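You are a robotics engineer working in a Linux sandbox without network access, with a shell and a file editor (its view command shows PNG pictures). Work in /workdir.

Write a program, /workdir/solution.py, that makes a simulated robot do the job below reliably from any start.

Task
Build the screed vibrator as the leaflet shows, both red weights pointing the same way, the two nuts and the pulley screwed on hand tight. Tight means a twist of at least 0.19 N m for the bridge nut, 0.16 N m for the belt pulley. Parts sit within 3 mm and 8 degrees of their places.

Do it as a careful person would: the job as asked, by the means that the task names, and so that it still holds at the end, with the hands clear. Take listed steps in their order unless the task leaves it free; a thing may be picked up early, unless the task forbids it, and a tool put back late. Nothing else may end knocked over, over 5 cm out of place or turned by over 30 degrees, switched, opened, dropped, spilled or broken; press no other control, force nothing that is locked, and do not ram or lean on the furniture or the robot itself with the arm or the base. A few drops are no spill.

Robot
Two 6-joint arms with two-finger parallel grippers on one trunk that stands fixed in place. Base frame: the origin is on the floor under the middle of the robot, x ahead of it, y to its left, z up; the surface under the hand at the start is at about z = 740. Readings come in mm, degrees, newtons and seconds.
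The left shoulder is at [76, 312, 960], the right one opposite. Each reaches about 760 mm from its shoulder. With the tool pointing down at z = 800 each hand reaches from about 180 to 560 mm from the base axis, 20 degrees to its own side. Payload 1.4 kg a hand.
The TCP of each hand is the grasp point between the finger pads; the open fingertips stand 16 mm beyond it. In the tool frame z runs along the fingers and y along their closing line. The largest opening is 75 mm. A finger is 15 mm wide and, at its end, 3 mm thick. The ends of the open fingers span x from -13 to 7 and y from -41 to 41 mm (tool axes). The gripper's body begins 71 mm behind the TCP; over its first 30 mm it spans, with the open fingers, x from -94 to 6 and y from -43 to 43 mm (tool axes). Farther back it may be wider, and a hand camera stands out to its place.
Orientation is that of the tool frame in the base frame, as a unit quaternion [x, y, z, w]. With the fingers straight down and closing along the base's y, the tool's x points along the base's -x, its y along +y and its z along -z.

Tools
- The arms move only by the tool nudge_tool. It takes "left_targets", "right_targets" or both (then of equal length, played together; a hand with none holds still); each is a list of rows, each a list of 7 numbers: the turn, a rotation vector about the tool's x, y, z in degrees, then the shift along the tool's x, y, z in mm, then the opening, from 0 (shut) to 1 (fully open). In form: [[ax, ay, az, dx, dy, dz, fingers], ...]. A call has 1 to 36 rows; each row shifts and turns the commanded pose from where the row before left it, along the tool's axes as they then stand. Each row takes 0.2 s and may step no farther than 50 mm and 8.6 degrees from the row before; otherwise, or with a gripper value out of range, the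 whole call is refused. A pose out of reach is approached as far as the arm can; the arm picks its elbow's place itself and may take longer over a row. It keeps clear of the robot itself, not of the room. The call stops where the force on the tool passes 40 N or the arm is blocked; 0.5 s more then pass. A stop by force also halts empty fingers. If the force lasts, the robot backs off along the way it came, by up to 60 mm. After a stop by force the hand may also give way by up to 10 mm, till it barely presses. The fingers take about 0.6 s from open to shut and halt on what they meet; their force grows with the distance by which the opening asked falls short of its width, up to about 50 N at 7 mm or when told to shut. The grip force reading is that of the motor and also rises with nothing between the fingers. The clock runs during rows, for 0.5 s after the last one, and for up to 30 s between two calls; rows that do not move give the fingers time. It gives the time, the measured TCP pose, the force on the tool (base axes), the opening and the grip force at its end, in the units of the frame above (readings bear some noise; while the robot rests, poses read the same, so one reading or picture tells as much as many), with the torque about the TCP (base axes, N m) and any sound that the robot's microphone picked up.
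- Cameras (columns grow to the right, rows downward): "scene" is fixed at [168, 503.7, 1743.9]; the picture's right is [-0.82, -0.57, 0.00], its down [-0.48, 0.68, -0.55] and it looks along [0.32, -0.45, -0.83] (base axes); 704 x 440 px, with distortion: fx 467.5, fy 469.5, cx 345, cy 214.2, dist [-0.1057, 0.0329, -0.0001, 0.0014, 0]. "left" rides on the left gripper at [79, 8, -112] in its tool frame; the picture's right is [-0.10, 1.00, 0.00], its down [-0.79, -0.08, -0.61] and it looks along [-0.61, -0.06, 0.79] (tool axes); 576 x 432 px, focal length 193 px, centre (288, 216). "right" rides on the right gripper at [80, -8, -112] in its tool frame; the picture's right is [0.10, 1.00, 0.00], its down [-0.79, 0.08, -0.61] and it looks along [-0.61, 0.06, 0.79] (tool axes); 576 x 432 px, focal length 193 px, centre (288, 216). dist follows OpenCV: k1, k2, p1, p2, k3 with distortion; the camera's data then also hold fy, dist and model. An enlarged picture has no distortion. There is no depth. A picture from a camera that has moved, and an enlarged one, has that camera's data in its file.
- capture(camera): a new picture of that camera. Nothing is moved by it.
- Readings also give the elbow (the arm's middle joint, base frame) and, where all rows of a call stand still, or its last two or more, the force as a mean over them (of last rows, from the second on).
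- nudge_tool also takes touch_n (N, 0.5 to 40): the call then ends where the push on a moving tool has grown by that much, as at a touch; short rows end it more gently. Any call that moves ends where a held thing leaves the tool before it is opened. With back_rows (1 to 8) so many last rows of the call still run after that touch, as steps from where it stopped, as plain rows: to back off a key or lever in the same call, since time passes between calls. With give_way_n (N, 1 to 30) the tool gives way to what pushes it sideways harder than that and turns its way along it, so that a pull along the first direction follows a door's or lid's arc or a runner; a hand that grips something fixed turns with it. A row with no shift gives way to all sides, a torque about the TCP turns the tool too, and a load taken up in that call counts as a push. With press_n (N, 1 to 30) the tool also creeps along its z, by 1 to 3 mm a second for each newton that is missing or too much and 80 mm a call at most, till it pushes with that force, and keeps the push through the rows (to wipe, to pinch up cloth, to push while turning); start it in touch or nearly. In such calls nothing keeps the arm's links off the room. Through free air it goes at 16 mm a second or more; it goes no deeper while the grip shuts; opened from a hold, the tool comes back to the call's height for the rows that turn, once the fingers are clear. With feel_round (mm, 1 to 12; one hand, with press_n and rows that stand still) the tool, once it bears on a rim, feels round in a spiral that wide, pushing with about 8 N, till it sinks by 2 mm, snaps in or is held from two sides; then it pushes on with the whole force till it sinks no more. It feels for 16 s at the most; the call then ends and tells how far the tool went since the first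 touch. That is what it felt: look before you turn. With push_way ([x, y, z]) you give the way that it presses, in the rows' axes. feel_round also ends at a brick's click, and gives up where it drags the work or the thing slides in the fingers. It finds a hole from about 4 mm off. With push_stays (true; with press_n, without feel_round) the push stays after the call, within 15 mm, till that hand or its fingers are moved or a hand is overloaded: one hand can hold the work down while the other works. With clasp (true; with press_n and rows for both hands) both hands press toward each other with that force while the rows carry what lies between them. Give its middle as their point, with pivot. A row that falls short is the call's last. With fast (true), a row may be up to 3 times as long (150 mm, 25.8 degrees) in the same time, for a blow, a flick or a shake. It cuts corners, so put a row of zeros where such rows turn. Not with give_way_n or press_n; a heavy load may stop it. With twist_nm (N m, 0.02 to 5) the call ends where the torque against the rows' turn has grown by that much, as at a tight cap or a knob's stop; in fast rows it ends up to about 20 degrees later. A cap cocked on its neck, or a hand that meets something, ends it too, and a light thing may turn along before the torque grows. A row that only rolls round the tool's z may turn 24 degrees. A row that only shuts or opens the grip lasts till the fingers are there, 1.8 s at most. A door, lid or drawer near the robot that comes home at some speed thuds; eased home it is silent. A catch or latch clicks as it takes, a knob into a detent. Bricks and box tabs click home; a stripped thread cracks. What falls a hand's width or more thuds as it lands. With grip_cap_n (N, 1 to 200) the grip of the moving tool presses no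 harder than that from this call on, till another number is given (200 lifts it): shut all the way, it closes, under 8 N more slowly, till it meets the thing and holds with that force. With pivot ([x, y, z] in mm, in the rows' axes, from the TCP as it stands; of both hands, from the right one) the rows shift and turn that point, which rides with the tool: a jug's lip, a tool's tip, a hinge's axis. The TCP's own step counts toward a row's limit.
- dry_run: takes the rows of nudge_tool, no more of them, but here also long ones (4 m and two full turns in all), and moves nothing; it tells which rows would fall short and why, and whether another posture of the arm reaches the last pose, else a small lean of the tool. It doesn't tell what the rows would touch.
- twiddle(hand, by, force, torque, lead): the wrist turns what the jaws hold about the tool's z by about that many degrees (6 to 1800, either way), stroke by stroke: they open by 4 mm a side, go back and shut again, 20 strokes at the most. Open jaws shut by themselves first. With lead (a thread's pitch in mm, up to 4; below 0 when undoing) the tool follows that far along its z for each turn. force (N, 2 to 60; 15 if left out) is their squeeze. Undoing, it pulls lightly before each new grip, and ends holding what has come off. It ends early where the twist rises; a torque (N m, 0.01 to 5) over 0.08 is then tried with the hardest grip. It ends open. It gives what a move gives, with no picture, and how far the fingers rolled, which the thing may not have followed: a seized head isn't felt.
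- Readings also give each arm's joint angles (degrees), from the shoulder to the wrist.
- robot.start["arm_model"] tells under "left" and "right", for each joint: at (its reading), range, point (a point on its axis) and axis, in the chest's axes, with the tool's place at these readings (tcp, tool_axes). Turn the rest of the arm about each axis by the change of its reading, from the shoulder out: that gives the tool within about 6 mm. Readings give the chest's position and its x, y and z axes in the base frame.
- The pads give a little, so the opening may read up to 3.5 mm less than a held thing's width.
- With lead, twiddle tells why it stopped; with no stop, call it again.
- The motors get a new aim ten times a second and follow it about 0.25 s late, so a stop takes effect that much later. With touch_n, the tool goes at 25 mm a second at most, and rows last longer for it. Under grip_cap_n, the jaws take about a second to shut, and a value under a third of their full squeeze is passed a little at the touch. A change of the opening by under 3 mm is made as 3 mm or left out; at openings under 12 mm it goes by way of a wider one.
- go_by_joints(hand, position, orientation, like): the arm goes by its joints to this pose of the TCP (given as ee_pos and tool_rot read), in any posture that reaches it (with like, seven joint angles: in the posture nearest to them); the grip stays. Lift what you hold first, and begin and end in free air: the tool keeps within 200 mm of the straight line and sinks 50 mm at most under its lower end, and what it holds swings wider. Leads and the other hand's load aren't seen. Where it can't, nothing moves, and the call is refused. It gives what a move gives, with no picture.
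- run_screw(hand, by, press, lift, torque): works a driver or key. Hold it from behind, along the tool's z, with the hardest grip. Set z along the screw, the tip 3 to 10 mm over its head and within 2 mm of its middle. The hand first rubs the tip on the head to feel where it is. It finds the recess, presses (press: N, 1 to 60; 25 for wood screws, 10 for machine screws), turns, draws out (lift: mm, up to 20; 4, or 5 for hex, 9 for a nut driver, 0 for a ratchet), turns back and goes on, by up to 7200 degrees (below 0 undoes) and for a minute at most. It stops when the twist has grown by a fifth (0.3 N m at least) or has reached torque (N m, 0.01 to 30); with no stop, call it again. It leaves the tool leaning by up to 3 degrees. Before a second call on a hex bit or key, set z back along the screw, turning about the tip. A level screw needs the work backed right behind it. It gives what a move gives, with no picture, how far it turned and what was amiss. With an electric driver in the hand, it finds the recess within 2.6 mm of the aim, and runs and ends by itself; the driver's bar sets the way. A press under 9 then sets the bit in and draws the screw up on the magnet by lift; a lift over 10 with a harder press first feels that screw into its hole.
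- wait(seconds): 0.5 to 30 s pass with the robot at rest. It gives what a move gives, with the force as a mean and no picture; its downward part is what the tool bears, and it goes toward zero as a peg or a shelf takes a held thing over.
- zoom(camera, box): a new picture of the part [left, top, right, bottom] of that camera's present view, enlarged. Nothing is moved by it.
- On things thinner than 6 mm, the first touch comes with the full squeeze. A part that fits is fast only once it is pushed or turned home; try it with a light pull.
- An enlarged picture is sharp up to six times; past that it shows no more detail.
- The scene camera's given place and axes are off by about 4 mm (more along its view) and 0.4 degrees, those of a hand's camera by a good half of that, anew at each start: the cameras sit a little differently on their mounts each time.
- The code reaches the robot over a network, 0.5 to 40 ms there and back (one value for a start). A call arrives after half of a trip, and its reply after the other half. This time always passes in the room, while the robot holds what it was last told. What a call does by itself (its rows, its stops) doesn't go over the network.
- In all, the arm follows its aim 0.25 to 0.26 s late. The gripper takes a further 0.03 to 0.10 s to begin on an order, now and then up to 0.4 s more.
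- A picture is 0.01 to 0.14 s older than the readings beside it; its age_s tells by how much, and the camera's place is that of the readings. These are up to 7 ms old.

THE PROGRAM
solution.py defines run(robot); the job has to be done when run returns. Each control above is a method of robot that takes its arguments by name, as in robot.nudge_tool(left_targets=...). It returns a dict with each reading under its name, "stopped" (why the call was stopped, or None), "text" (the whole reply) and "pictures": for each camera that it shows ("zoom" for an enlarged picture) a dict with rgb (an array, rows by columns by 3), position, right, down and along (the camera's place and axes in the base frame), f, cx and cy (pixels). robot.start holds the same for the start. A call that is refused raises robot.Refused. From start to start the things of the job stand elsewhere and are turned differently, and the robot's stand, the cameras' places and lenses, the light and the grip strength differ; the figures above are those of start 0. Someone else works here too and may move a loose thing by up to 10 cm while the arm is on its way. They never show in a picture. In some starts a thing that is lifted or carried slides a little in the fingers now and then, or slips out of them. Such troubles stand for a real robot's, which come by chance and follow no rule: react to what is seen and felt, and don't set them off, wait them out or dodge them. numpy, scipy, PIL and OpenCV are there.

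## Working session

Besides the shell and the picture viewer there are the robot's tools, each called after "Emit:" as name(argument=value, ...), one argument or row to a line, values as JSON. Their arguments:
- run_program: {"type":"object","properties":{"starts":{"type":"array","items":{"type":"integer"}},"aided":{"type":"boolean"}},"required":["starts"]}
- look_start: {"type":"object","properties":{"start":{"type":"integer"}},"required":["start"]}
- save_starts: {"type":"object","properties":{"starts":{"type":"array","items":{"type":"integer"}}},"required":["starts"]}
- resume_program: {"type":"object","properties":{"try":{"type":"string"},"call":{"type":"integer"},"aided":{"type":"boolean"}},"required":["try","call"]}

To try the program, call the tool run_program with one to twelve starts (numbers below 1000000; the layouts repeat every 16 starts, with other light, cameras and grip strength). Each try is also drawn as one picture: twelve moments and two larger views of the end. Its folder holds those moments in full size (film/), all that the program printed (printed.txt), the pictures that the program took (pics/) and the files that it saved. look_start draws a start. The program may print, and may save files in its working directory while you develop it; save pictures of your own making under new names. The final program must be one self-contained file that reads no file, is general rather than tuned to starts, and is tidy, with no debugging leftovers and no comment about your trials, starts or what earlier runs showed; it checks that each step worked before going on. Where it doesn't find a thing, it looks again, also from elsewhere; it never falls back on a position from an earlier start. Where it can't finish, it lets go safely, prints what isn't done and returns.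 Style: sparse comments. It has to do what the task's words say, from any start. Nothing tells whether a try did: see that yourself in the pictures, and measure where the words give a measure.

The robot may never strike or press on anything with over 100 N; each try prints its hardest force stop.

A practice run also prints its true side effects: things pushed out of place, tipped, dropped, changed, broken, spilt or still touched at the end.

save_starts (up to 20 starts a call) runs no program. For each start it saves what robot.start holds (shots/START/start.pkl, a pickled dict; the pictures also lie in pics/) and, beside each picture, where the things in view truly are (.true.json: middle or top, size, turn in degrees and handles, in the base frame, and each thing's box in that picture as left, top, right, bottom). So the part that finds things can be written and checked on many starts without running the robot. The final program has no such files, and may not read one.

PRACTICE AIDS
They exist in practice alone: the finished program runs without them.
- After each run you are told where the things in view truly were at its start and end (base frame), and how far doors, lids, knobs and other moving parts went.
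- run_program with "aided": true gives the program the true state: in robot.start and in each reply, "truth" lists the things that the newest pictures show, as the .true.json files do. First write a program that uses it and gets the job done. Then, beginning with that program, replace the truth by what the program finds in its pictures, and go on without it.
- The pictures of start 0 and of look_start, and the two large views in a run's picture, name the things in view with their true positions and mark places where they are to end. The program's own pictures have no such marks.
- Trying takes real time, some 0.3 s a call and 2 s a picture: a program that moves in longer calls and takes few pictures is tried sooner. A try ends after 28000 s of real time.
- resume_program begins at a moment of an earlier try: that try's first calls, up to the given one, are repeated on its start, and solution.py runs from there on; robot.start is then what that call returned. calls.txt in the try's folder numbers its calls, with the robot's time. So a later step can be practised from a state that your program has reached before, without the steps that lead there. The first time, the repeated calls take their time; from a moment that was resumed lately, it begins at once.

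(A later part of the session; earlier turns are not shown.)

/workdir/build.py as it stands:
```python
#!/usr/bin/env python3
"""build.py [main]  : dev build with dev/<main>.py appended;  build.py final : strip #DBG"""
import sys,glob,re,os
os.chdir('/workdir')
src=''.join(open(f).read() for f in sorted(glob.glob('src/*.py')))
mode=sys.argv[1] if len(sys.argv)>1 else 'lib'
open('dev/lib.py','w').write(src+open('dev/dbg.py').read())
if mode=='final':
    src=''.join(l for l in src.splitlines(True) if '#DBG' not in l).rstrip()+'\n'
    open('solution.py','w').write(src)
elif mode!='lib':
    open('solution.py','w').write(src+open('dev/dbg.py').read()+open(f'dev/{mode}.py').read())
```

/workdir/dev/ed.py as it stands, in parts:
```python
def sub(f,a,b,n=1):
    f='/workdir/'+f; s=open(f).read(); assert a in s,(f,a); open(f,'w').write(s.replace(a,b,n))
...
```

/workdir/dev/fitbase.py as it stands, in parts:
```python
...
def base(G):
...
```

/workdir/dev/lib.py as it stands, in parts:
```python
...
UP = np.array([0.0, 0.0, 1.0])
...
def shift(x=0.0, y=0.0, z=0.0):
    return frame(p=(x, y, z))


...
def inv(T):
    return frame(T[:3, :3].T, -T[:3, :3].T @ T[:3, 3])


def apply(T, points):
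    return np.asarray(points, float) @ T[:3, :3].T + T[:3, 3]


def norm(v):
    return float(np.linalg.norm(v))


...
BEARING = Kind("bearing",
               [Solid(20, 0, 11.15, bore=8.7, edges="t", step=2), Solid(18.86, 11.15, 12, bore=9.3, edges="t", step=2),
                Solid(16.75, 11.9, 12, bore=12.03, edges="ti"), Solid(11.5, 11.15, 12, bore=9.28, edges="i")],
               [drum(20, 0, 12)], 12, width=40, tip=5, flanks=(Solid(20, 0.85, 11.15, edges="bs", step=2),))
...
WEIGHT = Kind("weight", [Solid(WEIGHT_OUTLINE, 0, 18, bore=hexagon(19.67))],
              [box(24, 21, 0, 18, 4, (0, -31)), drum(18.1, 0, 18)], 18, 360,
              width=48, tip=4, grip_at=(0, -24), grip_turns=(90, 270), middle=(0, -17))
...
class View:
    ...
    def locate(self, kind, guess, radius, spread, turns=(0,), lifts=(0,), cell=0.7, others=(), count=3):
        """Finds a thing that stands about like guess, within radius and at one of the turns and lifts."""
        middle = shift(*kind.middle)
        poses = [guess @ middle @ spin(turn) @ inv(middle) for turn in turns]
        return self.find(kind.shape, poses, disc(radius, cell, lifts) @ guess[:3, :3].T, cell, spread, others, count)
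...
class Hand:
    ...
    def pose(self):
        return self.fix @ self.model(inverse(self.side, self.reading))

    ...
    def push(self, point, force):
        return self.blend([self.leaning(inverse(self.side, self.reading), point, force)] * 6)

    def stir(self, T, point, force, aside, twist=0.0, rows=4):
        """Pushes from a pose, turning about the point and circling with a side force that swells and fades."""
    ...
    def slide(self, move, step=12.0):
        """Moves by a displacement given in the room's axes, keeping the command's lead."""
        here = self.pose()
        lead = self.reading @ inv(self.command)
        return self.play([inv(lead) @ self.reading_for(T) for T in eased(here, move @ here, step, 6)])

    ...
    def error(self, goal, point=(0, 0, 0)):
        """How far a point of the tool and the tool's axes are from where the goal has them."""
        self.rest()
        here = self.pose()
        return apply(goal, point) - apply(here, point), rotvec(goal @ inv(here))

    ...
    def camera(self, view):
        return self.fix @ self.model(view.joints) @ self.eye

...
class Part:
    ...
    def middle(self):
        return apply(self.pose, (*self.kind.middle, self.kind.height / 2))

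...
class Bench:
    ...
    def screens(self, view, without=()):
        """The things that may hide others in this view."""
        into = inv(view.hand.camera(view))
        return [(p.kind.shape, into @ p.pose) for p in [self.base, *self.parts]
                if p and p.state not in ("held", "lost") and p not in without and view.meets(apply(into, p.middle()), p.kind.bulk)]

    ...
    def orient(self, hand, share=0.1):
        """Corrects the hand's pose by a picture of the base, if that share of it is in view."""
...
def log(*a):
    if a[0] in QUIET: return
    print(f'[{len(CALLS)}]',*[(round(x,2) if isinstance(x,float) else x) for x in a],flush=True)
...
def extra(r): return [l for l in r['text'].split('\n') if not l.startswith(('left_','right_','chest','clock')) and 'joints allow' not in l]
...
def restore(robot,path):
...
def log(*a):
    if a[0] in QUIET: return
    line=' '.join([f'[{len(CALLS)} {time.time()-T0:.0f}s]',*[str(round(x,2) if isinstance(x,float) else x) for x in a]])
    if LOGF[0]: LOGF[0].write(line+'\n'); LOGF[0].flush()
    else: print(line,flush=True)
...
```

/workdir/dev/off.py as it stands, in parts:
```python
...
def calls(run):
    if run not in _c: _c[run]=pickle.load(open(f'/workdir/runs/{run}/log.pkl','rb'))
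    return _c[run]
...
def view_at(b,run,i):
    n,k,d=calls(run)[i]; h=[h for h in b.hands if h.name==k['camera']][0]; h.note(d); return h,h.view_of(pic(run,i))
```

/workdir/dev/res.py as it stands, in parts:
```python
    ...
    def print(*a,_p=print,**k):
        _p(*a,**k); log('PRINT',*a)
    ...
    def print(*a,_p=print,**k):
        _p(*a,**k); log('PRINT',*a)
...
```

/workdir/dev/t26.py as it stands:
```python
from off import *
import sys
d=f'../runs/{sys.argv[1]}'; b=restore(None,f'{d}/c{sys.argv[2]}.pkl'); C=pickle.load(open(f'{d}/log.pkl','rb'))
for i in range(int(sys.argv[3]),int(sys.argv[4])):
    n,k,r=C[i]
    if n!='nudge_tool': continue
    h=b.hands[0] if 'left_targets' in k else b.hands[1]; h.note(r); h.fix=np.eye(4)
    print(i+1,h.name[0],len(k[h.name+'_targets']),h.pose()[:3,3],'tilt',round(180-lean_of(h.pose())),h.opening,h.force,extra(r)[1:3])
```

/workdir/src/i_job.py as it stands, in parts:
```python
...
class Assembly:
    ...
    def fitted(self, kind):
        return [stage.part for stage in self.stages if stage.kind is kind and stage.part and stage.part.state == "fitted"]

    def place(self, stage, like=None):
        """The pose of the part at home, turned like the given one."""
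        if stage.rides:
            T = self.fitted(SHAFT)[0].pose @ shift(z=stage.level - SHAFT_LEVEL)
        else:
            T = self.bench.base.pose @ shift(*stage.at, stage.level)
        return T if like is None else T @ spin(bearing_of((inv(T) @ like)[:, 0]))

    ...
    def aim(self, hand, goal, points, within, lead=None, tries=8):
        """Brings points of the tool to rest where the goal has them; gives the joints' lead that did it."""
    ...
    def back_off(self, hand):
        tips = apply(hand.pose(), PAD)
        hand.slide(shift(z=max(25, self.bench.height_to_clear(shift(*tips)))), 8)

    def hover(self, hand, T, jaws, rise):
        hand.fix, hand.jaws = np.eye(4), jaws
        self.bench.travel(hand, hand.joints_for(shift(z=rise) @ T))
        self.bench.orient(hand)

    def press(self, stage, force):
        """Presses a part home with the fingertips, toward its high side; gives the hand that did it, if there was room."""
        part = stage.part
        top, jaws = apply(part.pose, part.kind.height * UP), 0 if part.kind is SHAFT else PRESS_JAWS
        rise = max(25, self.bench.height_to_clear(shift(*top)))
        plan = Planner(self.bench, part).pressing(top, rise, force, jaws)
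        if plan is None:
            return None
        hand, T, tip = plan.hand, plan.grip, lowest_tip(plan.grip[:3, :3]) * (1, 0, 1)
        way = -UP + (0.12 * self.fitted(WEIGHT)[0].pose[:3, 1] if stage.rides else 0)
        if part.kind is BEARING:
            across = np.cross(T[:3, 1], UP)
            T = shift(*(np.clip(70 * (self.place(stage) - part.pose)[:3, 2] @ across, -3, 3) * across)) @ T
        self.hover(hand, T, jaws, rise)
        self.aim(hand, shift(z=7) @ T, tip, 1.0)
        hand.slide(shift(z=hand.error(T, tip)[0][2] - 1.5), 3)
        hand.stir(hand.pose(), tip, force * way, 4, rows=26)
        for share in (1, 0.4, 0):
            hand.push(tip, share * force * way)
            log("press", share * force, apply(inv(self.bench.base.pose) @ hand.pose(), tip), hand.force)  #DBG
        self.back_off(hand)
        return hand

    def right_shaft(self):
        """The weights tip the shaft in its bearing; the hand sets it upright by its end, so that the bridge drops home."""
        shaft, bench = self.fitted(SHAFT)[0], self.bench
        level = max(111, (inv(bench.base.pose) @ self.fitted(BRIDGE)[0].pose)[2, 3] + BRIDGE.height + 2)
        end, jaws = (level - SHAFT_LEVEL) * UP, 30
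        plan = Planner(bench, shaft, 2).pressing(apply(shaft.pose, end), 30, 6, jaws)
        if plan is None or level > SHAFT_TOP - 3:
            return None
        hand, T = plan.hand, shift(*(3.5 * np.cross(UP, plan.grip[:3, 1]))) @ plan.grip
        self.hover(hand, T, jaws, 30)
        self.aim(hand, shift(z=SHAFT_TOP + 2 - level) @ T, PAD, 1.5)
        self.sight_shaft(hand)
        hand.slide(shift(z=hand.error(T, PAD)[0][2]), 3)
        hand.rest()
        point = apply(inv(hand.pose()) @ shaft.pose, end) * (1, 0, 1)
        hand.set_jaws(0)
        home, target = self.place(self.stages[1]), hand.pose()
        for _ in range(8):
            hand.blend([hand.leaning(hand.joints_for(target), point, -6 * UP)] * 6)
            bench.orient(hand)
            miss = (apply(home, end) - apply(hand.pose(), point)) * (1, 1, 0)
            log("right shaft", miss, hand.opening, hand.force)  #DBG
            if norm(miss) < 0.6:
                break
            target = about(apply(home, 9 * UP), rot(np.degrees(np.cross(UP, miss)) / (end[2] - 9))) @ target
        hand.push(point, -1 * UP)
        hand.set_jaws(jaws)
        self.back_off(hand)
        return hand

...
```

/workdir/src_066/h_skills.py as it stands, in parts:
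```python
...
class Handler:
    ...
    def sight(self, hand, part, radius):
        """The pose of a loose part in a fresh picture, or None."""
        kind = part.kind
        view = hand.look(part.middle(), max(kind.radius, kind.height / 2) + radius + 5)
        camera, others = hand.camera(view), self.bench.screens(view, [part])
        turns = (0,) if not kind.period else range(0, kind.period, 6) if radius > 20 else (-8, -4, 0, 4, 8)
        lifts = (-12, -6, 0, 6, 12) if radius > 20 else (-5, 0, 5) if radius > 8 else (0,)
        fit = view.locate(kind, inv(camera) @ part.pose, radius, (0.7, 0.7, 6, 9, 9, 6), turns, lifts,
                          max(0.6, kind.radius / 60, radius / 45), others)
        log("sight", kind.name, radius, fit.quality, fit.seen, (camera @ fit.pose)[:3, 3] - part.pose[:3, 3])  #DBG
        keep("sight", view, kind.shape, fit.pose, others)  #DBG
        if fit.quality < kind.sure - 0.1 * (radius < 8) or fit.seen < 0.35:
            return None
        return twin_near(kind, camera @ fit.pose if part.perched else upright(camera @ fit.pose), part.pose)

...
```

```bash
cd /workdir && grep -v "swinging\|orient\|   try" runs/066_start113/log.txt | awk '/DONE 9/{f=1} f{print}' | head -60 | cut -c1-180; cd dev; python3 t26.py 066_start113 9 1712 1745 | cut -c1-200; cat data.py | head -30; cat off.py
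```

```text
[1646 2222s] DONE 9 second nut
[1646 2222s] plan pulley [ 412.88 -331.35] right fit 22.29 gap 7.0 tilt 36.0 to [ 568.57 -120.55] 120
[1646 2222s] route 130 None 1.0 load 0
[1649 2226s] sight pulley 13 0.83 1.0 [-1.67 -2.75 -1.72]
[1659 2233s] sight pulley 6 0.82 1.0 [-0.01  0.83  0.11]
[1667 2238s] grip error [-0.23 -0.02 -0.24] [-0.03  0.11 -0.17]
[1674 2247s] held pulley 0.92 0.97 [-0.36 -0.3  -0.08] [-0.58  0.09 -0.  ] 55.2
[1674 2247s] route 175 None 1.45 load 3.04
[1678 2256s] held pulley 0.86 0.98 [ 0.27  0.12 -2.43] [ 0.37 -0.95 -0.  ] 55.2
[1681 2260s] aim [ 2.42 -3.55 -2.22] [ 0.07 -0.44 -0.47]
[1684 2266s] aim [-1.19 -0.29 -1.74] [-0.    0.38 -0.14]
[1687 2271s] aim [0.36 1.03 3.19] [ 0.11 -0.19  0.03]
[1690 2276s] aim [-0.4   1.04  0.33] [-0.07 -0.11  0.08]
[1693 2280s] aim [ 0.7  -0.03  1.66] [-0.03 -0.32  0.09]
[1694 2281s] held pulley 0.85 0.99 [ 0.24  0.03 -3.08] [ 0.11 -0.73 -0.01] 55.2
[1698 2286s] aim [-0.59 -0.52 -2.62] [0.   0.34 0.02]
[1701 2290s] aim [-0.79 -0.32 -4.36] [-0.15  0.39 -0.07]
[1704 2296s] aim [1.04 0.31 4.84] [ 0.02 -0.43 -0.03]
[1707 2300s] aim [0.41 0.37 3.92] [ 0.11 -0.74  0.05]
[1710 2305s] aim [0.37 0.77 0.34] [ 0.1  -0.55 -0.01]
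[1711 2305s] held pulley 0.85 0.99 [-0.03 -0.    0.02] [-0.    0.02 -0.  ] 55.2
[1716 2323s] sink pulley 0 4 [ 0.79 -1.6   8.86] [ 0.07 -1.94 10.09] [-0.04 -0.1   0.23]
[1719 2352s] sink pulley 3 9.5 [ 0.07 -1.94 10.09] [ 0.33 -1.63  9.73] [-0.03  0.15  3.34]
[1723 2387s] sink pulley -6 15.0 [ 0.33 -1.63  9.73] [-0.12 -1.84  9.93] [ 0.18 -0.01  0.02]
[1726 2420s] sink pulley 6 18.0 [-0.12 -1.84  9.93] [ 0.49 -1.86  9.92] [-0.13  0.35  4.39]
[1729 2451s] sink pulley -6 18.0 [ 0.49 -1.86  9.92] [-0.11 -1.94  9.76] [0.32 0.13 1.39]
[1733 2493s] sink pulley 6 18.0 [-0.11 -1.94  9.76] [ 0.06 -1.53  9.62] [-0.09  0.37  5.06]
[1735 2503s] stopped right stopped in row 2 (right hand): the force on the tool passed its limit at 40 N (the readings are from after the
[1749 2538s] held pulley 0.85 0.99 [ 0.03 -0.03  0.11] [-0.12 -0.1  -0.  ] 55.2
[1749 2538s] PRINT pulley: the pulley cannot be fitted as it sits in the fingers
[1756 2548s] route 175 None 2.44 load 0.1
[1759 2555s] held pulley 0.85 0.98 [ 0.13  0.03 -2.08] [ 0.03 -0.4   0.  ] 55.0
[1769 2568s] put down pulley [ 418.66 -402.73  740.84] -20.22
[1770 2569s] plan pulley [ 418.66 -402.73] right fit 22.28 gap 7.0 tilt 36.0 to [ 568.57 -120.55] 120
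[1770 2569s] route 0 None 1.0 load 0
[1773 2571s] sight pulley 13 0.82 1.0 [ 0.72  0.54 -1.79]
[1778 2574s] sight pulley 6 0.82 1.0 [-0.52 -0.37  0.06]
[1789 2581s] grip error [0.29 0.05 0.43] [-0.18 -0.01  0.12]
[1797 2591s] held pulley 0.84 0.96 [ 0.14 -0.3   0.35] [-0.51  0.   -0.  ] 55.2
[1797 2591s] route 175 None 1.45 load 3.46
[1801 2598s] held pulley 0.81 0.96 [-0.01  0.   -0.01] [0.01 0.   0.  ] 55.2
[1805 2603s] aim [ 0.51 -3.02 -4.26] [ 0.13  0.51 -0.1 ]
[1808 2606s] aim [-0.38 -1.2  -0.83] [ 0.33 -0.04  0.03]
[1811 2610s] aim [0.38 0.24 2.39] [ 0.13 -0.13 -0.08]
[1814 2614s] aim [1.54 0.69 3.33] [-0.09 -0.31 -0.19]
[1817 2618s] aim [-0.13  0.81 -2.72] [-0.08  0.04 -0.  ]
[1818 2618s] held pulley 0.82 0.96 [ 0.02  0.01 -0.01] [ 0.03 -0.01 -0.  ] 55.2
[1824 2636s] sink pulley 0 4 [-0.28  0.47  6.83] [-0.41  1.13  5.08] [ 0.09 -0.45  0.65]
[1825 2655s] stroke pulley 120 119.32 False torque 0.2 [-11.2  -8.   -1.8] 55.2
[1830 2663s] gauge pulley 0.86 1.0 [-0.62  0.05  5.08] [ 0.05  0.02 -0.  ]
[1835 2668s] aim [-0.09  1.72  0.07] [ 0.31 -0.31  0.17]
[1838 2671s] aim [ 0.92 -0.38  3.38] [ 0.13 -0.4   0.19]
[1842 2677s] aim [ 1.09 -0.62  1.9 ] [ 0.11 -0.08 -0.27]
[1843 2677s] gauge pulley 0.85 1.0 [-0.63 -0.17  5.08] [-0.03 -0.03  0.  ]
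[1844 2678s] weights 270 0.81 21589
[1846 2724s] stroke pulley 120 119.55 False torque 0.0 [5.2 4.1 3.2] 55.2
[1851 2729s] aim [-1.01 -0.43 -3.86] [-0.05  0.15 -0.3 ]
[1852 2729s] gauge pulley 0.86 1.0 [ 0.16 -0.59  4.66] [0.02 0.04 0.  ]
[1852 2729s] finish -4.69
[1855 2731s] weights 267 0.82 21451
1713 r 4 [ 569.99 -126.49  884.2 ] tilt 35 55.2 [-9.1 -1.5 -1.9] []
1714 r 6 [ 569.63 -126.79  883.51] tilt 35 55.2 [2.2 0.  3.1] []
1717 r 31 [ 570.31 -126.88  881.29] tilt 34 55.2 [-3.9 -1.   7.1] []
1720 r 31 [ 569.23 -127.44  879.46] tilt 34 55.2 [ 5.3  0.7 14.7] []
1724 r 31 [ 570.82 -127.61  878.76] tilt 34 55.2 [ 0.6  0.6 18.1] []
1727 r 31 [ 569.27 -127.43  878.21] tilt 34 55.2 [ 0.4  0.  17.6] []
1730 r 31 [ 573.94 -127.46  880.  ] tilt 34 55.2 [ 3.2  0.7 17.3] []
1734 r 6 [ 578.21 -124.09  886.42] tilt 35 55.2 [-32.2  -7.3   2. ] []
1735 r 6 [ 578.28 -123.03  886.94] tilt 36 55.2 [-10.5  -2.8   0.2] ['stopped in row 2 (right hand): the force on the tool passed its limit at 40 N (the readings are from after the stop); the commande
1738 r 5 [ 574.47 -124.41  886.23] tilt 36 55.2 [-13.2  -3.2  -6.6] []
1740 r 5 [ 561.79 -127.41  865.31] tilt 35 55.2 [-1.5 -0.9 -8. ] []
1744 r 5 [ 574.28 -124.57  904.64] tilt 36 55.2 [-7.3 -1.8 -3.9] []
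import pickle,json,glob,os,numpy as np
from PIL import Image
from vis import *
def load(run):
    d=glob.glob(f'/workdir/runs/{run:03d}_*')[0]
    L=pickle.load(open(d+'/log.pkl','rb')); files=sorted(f for f in glob.glob(d+'/pics/*.png') if not os.path.basename(f).startswith('000'))
    files.sort(key=lambda f:int(os.path.basename(f).split('_')[0]))
    out=[];last=dict(L[0][2]);k=0
    for i,(n,a,r) in enumerate(L[1:],1):
        if 'left_ee_pos' in r: last=r
        for cam,p in r['pictures'].items():
            p=dict(p);p['rgb']=np.array(Image.open(files[k]).convert('RGB'));v=View(p);v.file=files[k];k+=1
            v.hand=a['camera'];v.r=last;v.call=i;v.truth=r.get('truth');v.kind=n;out.append(v)
    return out
import sys;sys.path.insert(0,'/workdir/dev')
from lib import *
from PIL import Image
_c={}
def calls(run):
    if run not in _c: _c[run]=pickle.load(open(f'/workdir/runs/{run}/log.pkl','rb'))
    return _c[run]
def pic(run,i):
    """picture of the i-th (0-based) logged call"""
    p=list(calls(run)[i][2]['pictures'].values())[0]
    for f in sorted(glob.glob(f'/workdir/runs/{run}/pics/*.json')):
        if 'true' in f: continue
        d=json.load(open(f))
        if np.allclose(d['position'],p['position']) and abs(d['f']-p['f'])<.01 and abs(d['cx']-p['cx'])<.01 and abs(d.get('age_s',0)-p.get('age_s',0))<1e-4:
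            d['rgb']=np.array(Image.open(f[:-5]+'.png').convert('RGB')); return d
def view_at(b,run,i):
    n,k,d=calls(run)[i]; h=[h for h in b.hands if h.name==k['camera']][0]; h.note(d); return h,h.view_of(pic(run,i))
```

```bash
cd /workdir/dev && python3 - <<'E'
from off import *
C=calls('066_start113')
for i in range(1725,1741):
    n,k,r=C[i]
    if 'right_ee_pos' in r: print(i+1,n,r['clock'],r['right_ee_pos'],r['right_ft_force'],r['right_joint angles'],np.array(k.get('right_targets',[[0]*7])).sum(0)[:6],extra(r)[1:3] if n=='nudge_tool' else '')
E
grep -h "stopped \(left\|right\)" ../runs/05[346]_*/log.txt ../runs/066_*/log.txt | sed 's/^\[[^]]*\] //; s/row [0-9]*/row/' | cut -c1-100 | sort | uniq -c
```

```text
1727 nudge_tool 2303.8 [570.8, -105.1, 885.3] [0.4, 0.0, 17.6] [14.9, 59.9, 0.0, 38.4, 65.8, 57.2, -61.3] [ 1.53  0.19  3.78  0.3   3.3  -0.6 ] []
1728 wait 2304.8 [570.8, -105.1, 885.3] [0.1, -0.4, 17.3] [14.9, 59.9, 0.0, 38.4, 65.8, 57.2, -61.3] [0 0 0 0 0 0] 
1730 nudge_tool 2311.6 [575.5, -105.1, 886.9] [3.2, 0.7, 17.3] [14.6, 66.3, 0.0, 25.5, 74.2, 56.5, -65.9] [-1.95 -0.21 -4.42 -3.4  -5.2  -2.6 ] []
1731 wait 2312.6 [574.9, -104.6, 886.2] [-0.9, 0.4, 17.1] [14.7, 66.3, 0.0, 25.5, 74.2, 56.5, -65.9] [0 0 0 0 0 0] 
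1732 wait 2313.6 [574.9, -104.6, 886.2] [-1.4, 0.9, 18.0] [14.7, 66.3, 0.0, 25.5, 74.2, 56.5, -65.9] [0 0 0 0 0 0] 
1734 nudge_tool 2315.5 [579.5, -101.7, 893.6] [-32.2, -7.3, 2.0] [14.6, 67.2, 0.0, 22.4, 75.1, 55.5, -66.7] [  5.31  -6.21  -4.   -42.1  -16.6  -35.4 ] []
1735 nudge_tool 2316.2 [579.5, -100.7, 894.2] [-10.5, -2.8, 0.2] [14.4, 67.2, 0.0, 22.6, 75.0, 54.5, -66.7] [  3.96  -5.49  -4.44 -35.7  -14.   -27.  ] ['stopped in row 2 (right hand): the force on the tool passed its limit at 40 N (the readings are from after the stop); the commanded pose is now the measured one']
1736 go_by_joints 2317.0 [579.9, -101.3, 894.9] [5.5, 0.8, 0.9] [14.4, 67.7, 0.0, 21.3, 75.6, 54.4, -66.7] [0 0 0 0 0 0] 
1737 wait 2318.0 [579.9, -101.3, 894.7] [4.2, 0.8, 1.7] [14.4, 67.7, 0.0, 21.3, 75.6, 54.5, -66.7] [0 0 0 0 0 0] 
1738 nudge_tool 2319.5 [575.8, -102.2, 893.3] [-13.2, -3.2, -6.6] [14.3, 67.7, 0.0, 21.7, 76.5, 54.4, -66.9] [  0.    0.    0.   -9.2   4.3 -14. ] []
1739 wait 2320.5 [575.8, -102.2, 893.4] [-13.9, -3.1, -5.9] [14.3, 67.7, 0.0, 21.7, 76.5, 54.4, -66.9] [0 0 0 0 0 0] 
1740 nudge_tool 2322.0 [563.6, -105.5, 871.6] [-1.5, -0.9, -8.0] [14.4, 72.0, 0.0, 17.4, 81.4, 54.4, -67.2] [-1.54  0.68  1.49  1.3   9.3  -3.6 ] []
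1741 wait 2323.0 [565.1, -105.2, 890.2] [2.1, 1.1, -5.6] [14.4, 71.5, 0.0, 14.1, 83.3, 54.5, -67.1] [0 0 0 0 0 0] 
      1 stopped left out of reach
      6 stopped left stopped in row (left hand): the arm was blocked; the commanded pose is now the measured
      6 stopped left stopped in row (left hand): the held thing left the tool; the commanded pose is now the
      6 stopped right out of reach
      4 stopped right stopped in row (right hand): the arm was blocked; the commanded pose is now the measur
      1 stopped right stopped in row (right hand): the force on the tool passed its limit at 40 N (the readi
     14 stopped right stopped in row (right hand): the held thing left the tool; the commanded pose is now t
```

```bash
cd /workdir/dev && cat > t43.py <<'E'
from off import *
import time
run='066_start117'; b=restore(None,f'../runs/{run}/c5.pkl')
part=[p for p in b.parts if p.kind is BEARING and p.state=='loose'][0]
for i in (538,552,566,579):
    h,view=view_at(b,run,i-1); h.fix=np.eye(4); camera=h.camera(view); kind=BEARING; radius=40
    for lifts,count in (((-12,-6,0,6,12),3),((-12,-6,0,6,12),8),(range(-15,16,3),3),(range(-15,16,3),6),(range(-16,17,4),5)):
        t=time.time()
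        fit=view.locate(kind,inv(camera)@part.pose,radius,(0.7,0.7,6,9,9,6),(0,),lifts,max(0.6,kind.radius/60,radius/45),b.screens(view,[part]),count)
        print(i,lifts,count,round(fit.quality,2),(camera@fit.pose)[:3,3]-part.pose[:3,3],round(time.time()-t,1))
E
python3 t43.py
```

```text
538 (-12, -6, 0, 6, 12) 3 0.55 [3.7  2.98 4.47] 0.1
538 (-12, -6, 0, 6, 12) 8 0.63 [-0.45 -0.9  10.27] 0.2
538 range(-15, 16, 3) 3 0.58 [ 0.42 -0.13  8.93] 0.2
538 range(-15, 16, 3) 6 0.58 [ 0.42 -0.13  8.93] 0.1
538 range(-16, 17, 4) 5 0.55 [3.35 2.62 4.86] 0.1
552 (-12, -6, 0, 6, 12) 3 0.52 [-0.18  5.03  4.98] 0.1
552 (-12, -6, 0, 6, 12) 8 0.68 [-0.8  -0.22 10.41] 0.1
552 range(-15, 16, 3) 3 0.52 [-0.18  5.03  4.98] 0.1
552 range(-15, 16, 3) 6 0.68 [-0.79 -0.08 10.29] 0.1
552 range(-16, 17, 4) 5 0.53 [-0.2   4.59  5.33] 0.1
566 (-12, -6, 0, 6, 12) 3 0.49 [1.43 2.18 6.12] 0.1
566 (-12, -6, 0, 6, 12) 8 0.65 [-3.33  0.44 10.25] 0.2
566 range(-15, 16, 3) 3 0.65 [-3.19  0.53 10.08] 0.1
566 range(-15, 16, 3) 6 0.65 [-3.19  0.53 10.08] 0.2
566 range(-16, 17, 4) 5 0.63 [-3.13  0.57 10.02] 0.1
579 (-12, -6, 0, 6, 12) 3 0.78 [-0.45 -0.49 10.62] 0.1
579 (-12, -6, 0, 6, 12) 8 0.78 [-0.45 -0.49 10.62] 0.2
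579 range(-15, 16, 3) 3 0.77 [-0.5  -0.33 10.5 ] 0.2
579 range(-15, 16, 3) 6 0.78 [-0.45 -0.49 10.62] 0.2
579 range(-16, 17, 4) 5 0.78 [-0.45 -0.49 10.62] 0.1
```

```bash
cd /workdir && python3 - <<'E'
import sys; sys.path.insert(0,'dev')
from ed import *
s=open('src/i_job.py').read()
a=s.index("        way = -UP + (0.12"); b=s.index("        self.back_off(hand)\n        return hand\n\n    def right_shaft")
s=s[:a]+'''        slant = 0.07 * self.fitted(WEIGHT)[0].pose[:3, 1] if stage.rides else 0 * UP    # against the weights' pull
        if part.kind is BEARING:
            across, high_side = np.cross(T[:3, 1], UP), 70 * (self.place(stage) - part.pose)[:3, 2]
            T = shift(*(np.clip((high_side - 12 * slant) @ across - 1, -3.5, 3) * across)) @ T
        self.hover(hand, T, jaws, rise)
        self.aim(hand, shift(z=7) @ T, tip, 1.0)
        hand.slide(shift(z=hand.error(T, tip)[0][2] - 1.5), 3)
        self.bear_on(hand, tip, force * (slant - UP), (0.45, 0.7, 1) if stage.rides else (1,))
'''+s[b:]
s=s.replace('''    def right_shaft(self):''','''    def bear_on(self, hand, tip, force, shares):
        """Raises a push in steps, as long as the fingertips stay over the base's middle."""
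        def astray():
            return norm(apply(inv(self.bench.base.pose) @ hand.pose(), tip)[:2])

        start, limit = hand.pose(), max(9, astray() + 1.5)
        for share in shares:
            stopped = hand.stir(start, tip, share * force, 4 * share, rows=26 if len(shares) == 1 else 16)
            self.bench.orient(hand)
            log("bear", share, apply(inv(self.bench.base.pose) @ start, tip), apply(inv(self.bench.base.pose) @ hand.pose(), tip), hand.force)  #DBG
            if stopped or astray() > limit:
                break
        else:
            hand.push(tip, force)
        hand.push(tip, 0.4 * share * force)
        hand.push(tip, 0 * UP)

    def right_shaft(self):''')
open('src/i_job.py','w').write(s)
sub('src/h_skills.py','''max(0.6, kind.radius / 60, radius / 45), others)''','''max(0.6, kind.radius / 60, radius / 45), others, 10 if radius > 20 else 3)''')
E
sed -n '/def press/,/def right_shaft/p' src/i_job.py; grep -n "c5 \|DONE 5" runs/066_start114/log.txt runs/066_start116/log.txt | cut -c1-100; ./res.sh 066_start114 5 7
```

```text
    def press(self, stage, force):
        """Presses a part home with the fingertips, toward its high side; gives the hand that did it, if there was room."""
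        part = stage.part
        top, jaws = apply(part.pose, part.kind.height * UP), 0 if part.kind is SHAFT else PRESS_JAWS
        rise = max(25, self.bench.height_to_clear(shift(*top)))
        plan = Planner(self.bench, part).pressing(top, rise, force, jaws)
        if plan is None:
            return None
        hand, T, tip = plan.hand, plan.grip, lowest_tip(plan.grip[:3, :3]) * (1, 0, 1)
        slant = 0.07 * self.fitted(WEIGHT)[0].pose[:3, 1] if stage.rides else 0 * UP    # against the weights' pull
        if part.kind is BEARING:
            across, high_side = np.cross(T[:3, 1], UP), 70 * (self.place(stage) - part.pose)[:3, 2]
            T = shift(*(np.clip((high_side - 12 * slant) @ across - 1, -3.5, 3) * across)) @ T
        self.hover(hand, T, jaws, rise)
        self.aim(hand, shift(z=7) @ T, tip, 1.0)
        hand.slide(shift(z=hand.error(T, tip)[0][2] - 1.5), 3)
        self.bear_on(hand, tip, force * (slant - UP), (0.45, 0.7, 1) if stage.rides else (1,))
        self.back_off(hand)
        return hand

    def bear_on(self, hand, tip, force, shares):
        """Raises a push in steps, as long as the fingertips stay over the base's middle."""
        def astray():
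            return norm(apply(inv(self.bench.base.pose) @ hand.pose(), tip)[:2])

        start, limit = hand.pose(), max(9, astray() + 1.5)
        for share in shares:
            stopped = hand.stir(start, tip, share * force, 4 * share, rows=26 if len(shares) == 1 else 16)
            self.bench.orient(hand)
            log("bear", share, apply(inv(self.bench.base.pose) @ start, tip), apply(inv(self.bench.base.pose) @ hand.pose(), tip), hand.force)  #DBG
            if stopped or astray() > limit:
                break
        else:
            hand.push(tip, force)
        hand.push(tip, 0.4 * share * force)
        hand.push(tip, 0 * UP)

    def right_shaft(self):
runs/066_start114/log.txt:239:[616 825s] PRINT c5 616
runs/066_start114/log.txt:240:[616 825s] DONE 5 upper weight
runs/066_start116/log.txt:278:[719 935s] PRINT c5 719
runs/066_start116/log.txt:279:[719 935s] DONE 5 upper weight
```

Emit:
resume_program(
  try="066_start114",
  call=616,
)

```text
start 114: the program ran to its end; ended at 1046 s after 231 calls; force stops 0; side effects: none; picture: runs/069_start114/film.png
truly, at the start (base frame, mm): sealed bearing middle [487.0, 550.0, 746.0], turned -97.0 degrees; vibrator shaft middle [565.0, 128.0, 791.0], turned 2.0 degrees; eccentric weight middle [603.0, -108.0, 749.0], turned 167.0 degrees; brass spacer middle [416.0, 344.0, 746.0], turned 23.0 degrees; eccentric weight middle [437.0, -261.0, 749.0], turned 49.0 degrees; sealed bearing middle [271.0, 606.0, 746.0], turned -95.0 degrees; bearing bridge middle [663.0, 105.0, 747.0], turned 103.0 degrees; bridge nut middle [618.0, 530.0, 746.0], turned -159.0 degrees; bridge nut middle [355.0, 538.0, 746.0], turned 149.0 degrees; belt pulley middle [458.0, 79.0, 750.0], turned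 42.0 degrees; shaft block middle [600.0, 450.0, 755.0], turned -90.0 degrees
truly, at the end (base frame, mm): sealed bearing middle [520.0, 250.0, 834.0], turned -131.0 degrees; vibrator shaft middle [520.0, 250.0, 810.0], turned 35.0 degrees; eccentric weight middle [503.0, 248.0, 817.0], turned -85.0 degrees; brass spacer middle [520.0, 250.0, 802.0], turned 18.0 degrees; eccentric weight middle [503.0, 248.0, 786.0], turned -85.0 degrees; sealed bearing middle [520.0, 250.0, 765.0], turned -154.0 degrees; bearing bridge middle [520.0, 250.0, 838.0], turned 90.0 degrees; bridge nut middle [618.0, 530.0, 746.0], turned -159.0 degrees; bridge nut middle [355.0, 538.0, 746.0], turned 149.0 degrees; belt pulley middle [458.0, 79.0, 750.0], turned 42.0 degrees
c6 103; c7 230; GAVE UP test over
time 749
```

```bash
cd /workdir; grep "bear \|gauge\|sink\|right shaft\|PRINT" runs/069_start114/log.txt | cut -c1-150
```

```text
[61 527s] sink upper bearing 0 4 [ 1.41  1.66 17.48] [ 2.25  0.86 17.21] [ 0.86 -0.49  0.2 ]
[68 536s] gauge upper bearing 0.72 1.0 [ 0.46 -0.06 17.68] [ 0.68 -0.62 -0.  ]
[89 565s] bear 0.45 [ -0.07  -1.02 119.56] [  0.92  -1.12 113.91] [ 1.7 -0.2 11.5]
[92 583s] bear 0.7 [ -0.07  -1.02 119.56] [  0.6   -1.5  100.96] [-0.2 -0.1 14.5]
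[95 601s] bear 1 [ -0.07  -1.02 119.56] [  0.79  -1.5  100.58] [-0.5 -0.5 22.9]
[103 617s] gauge upper bearing 0.73 0.82 [ 0.56  0.2  -1.14] [ 0.18 -0.21 -0.  ]
[103 617s] PRINT c6 103
[223 738s] sink bridge 0 4 [-0.59  0.16 -0.14] [-0.34 -0.06  0.52] [-0.02  0.    0.08]
[230 747s] gauge bridge 0.92 0.83 [-0.07 -0.42  1.03] [-0.28 -0.09 -0.17]
[230 747s] PRINT c7 230
[230 747s] PRINT GAVE UP test over
[231 749s] PRINT time 749
```

```bash
cd /workdir && cp -r src src_070 && python3 build.py full
```

```text
(no output)
```

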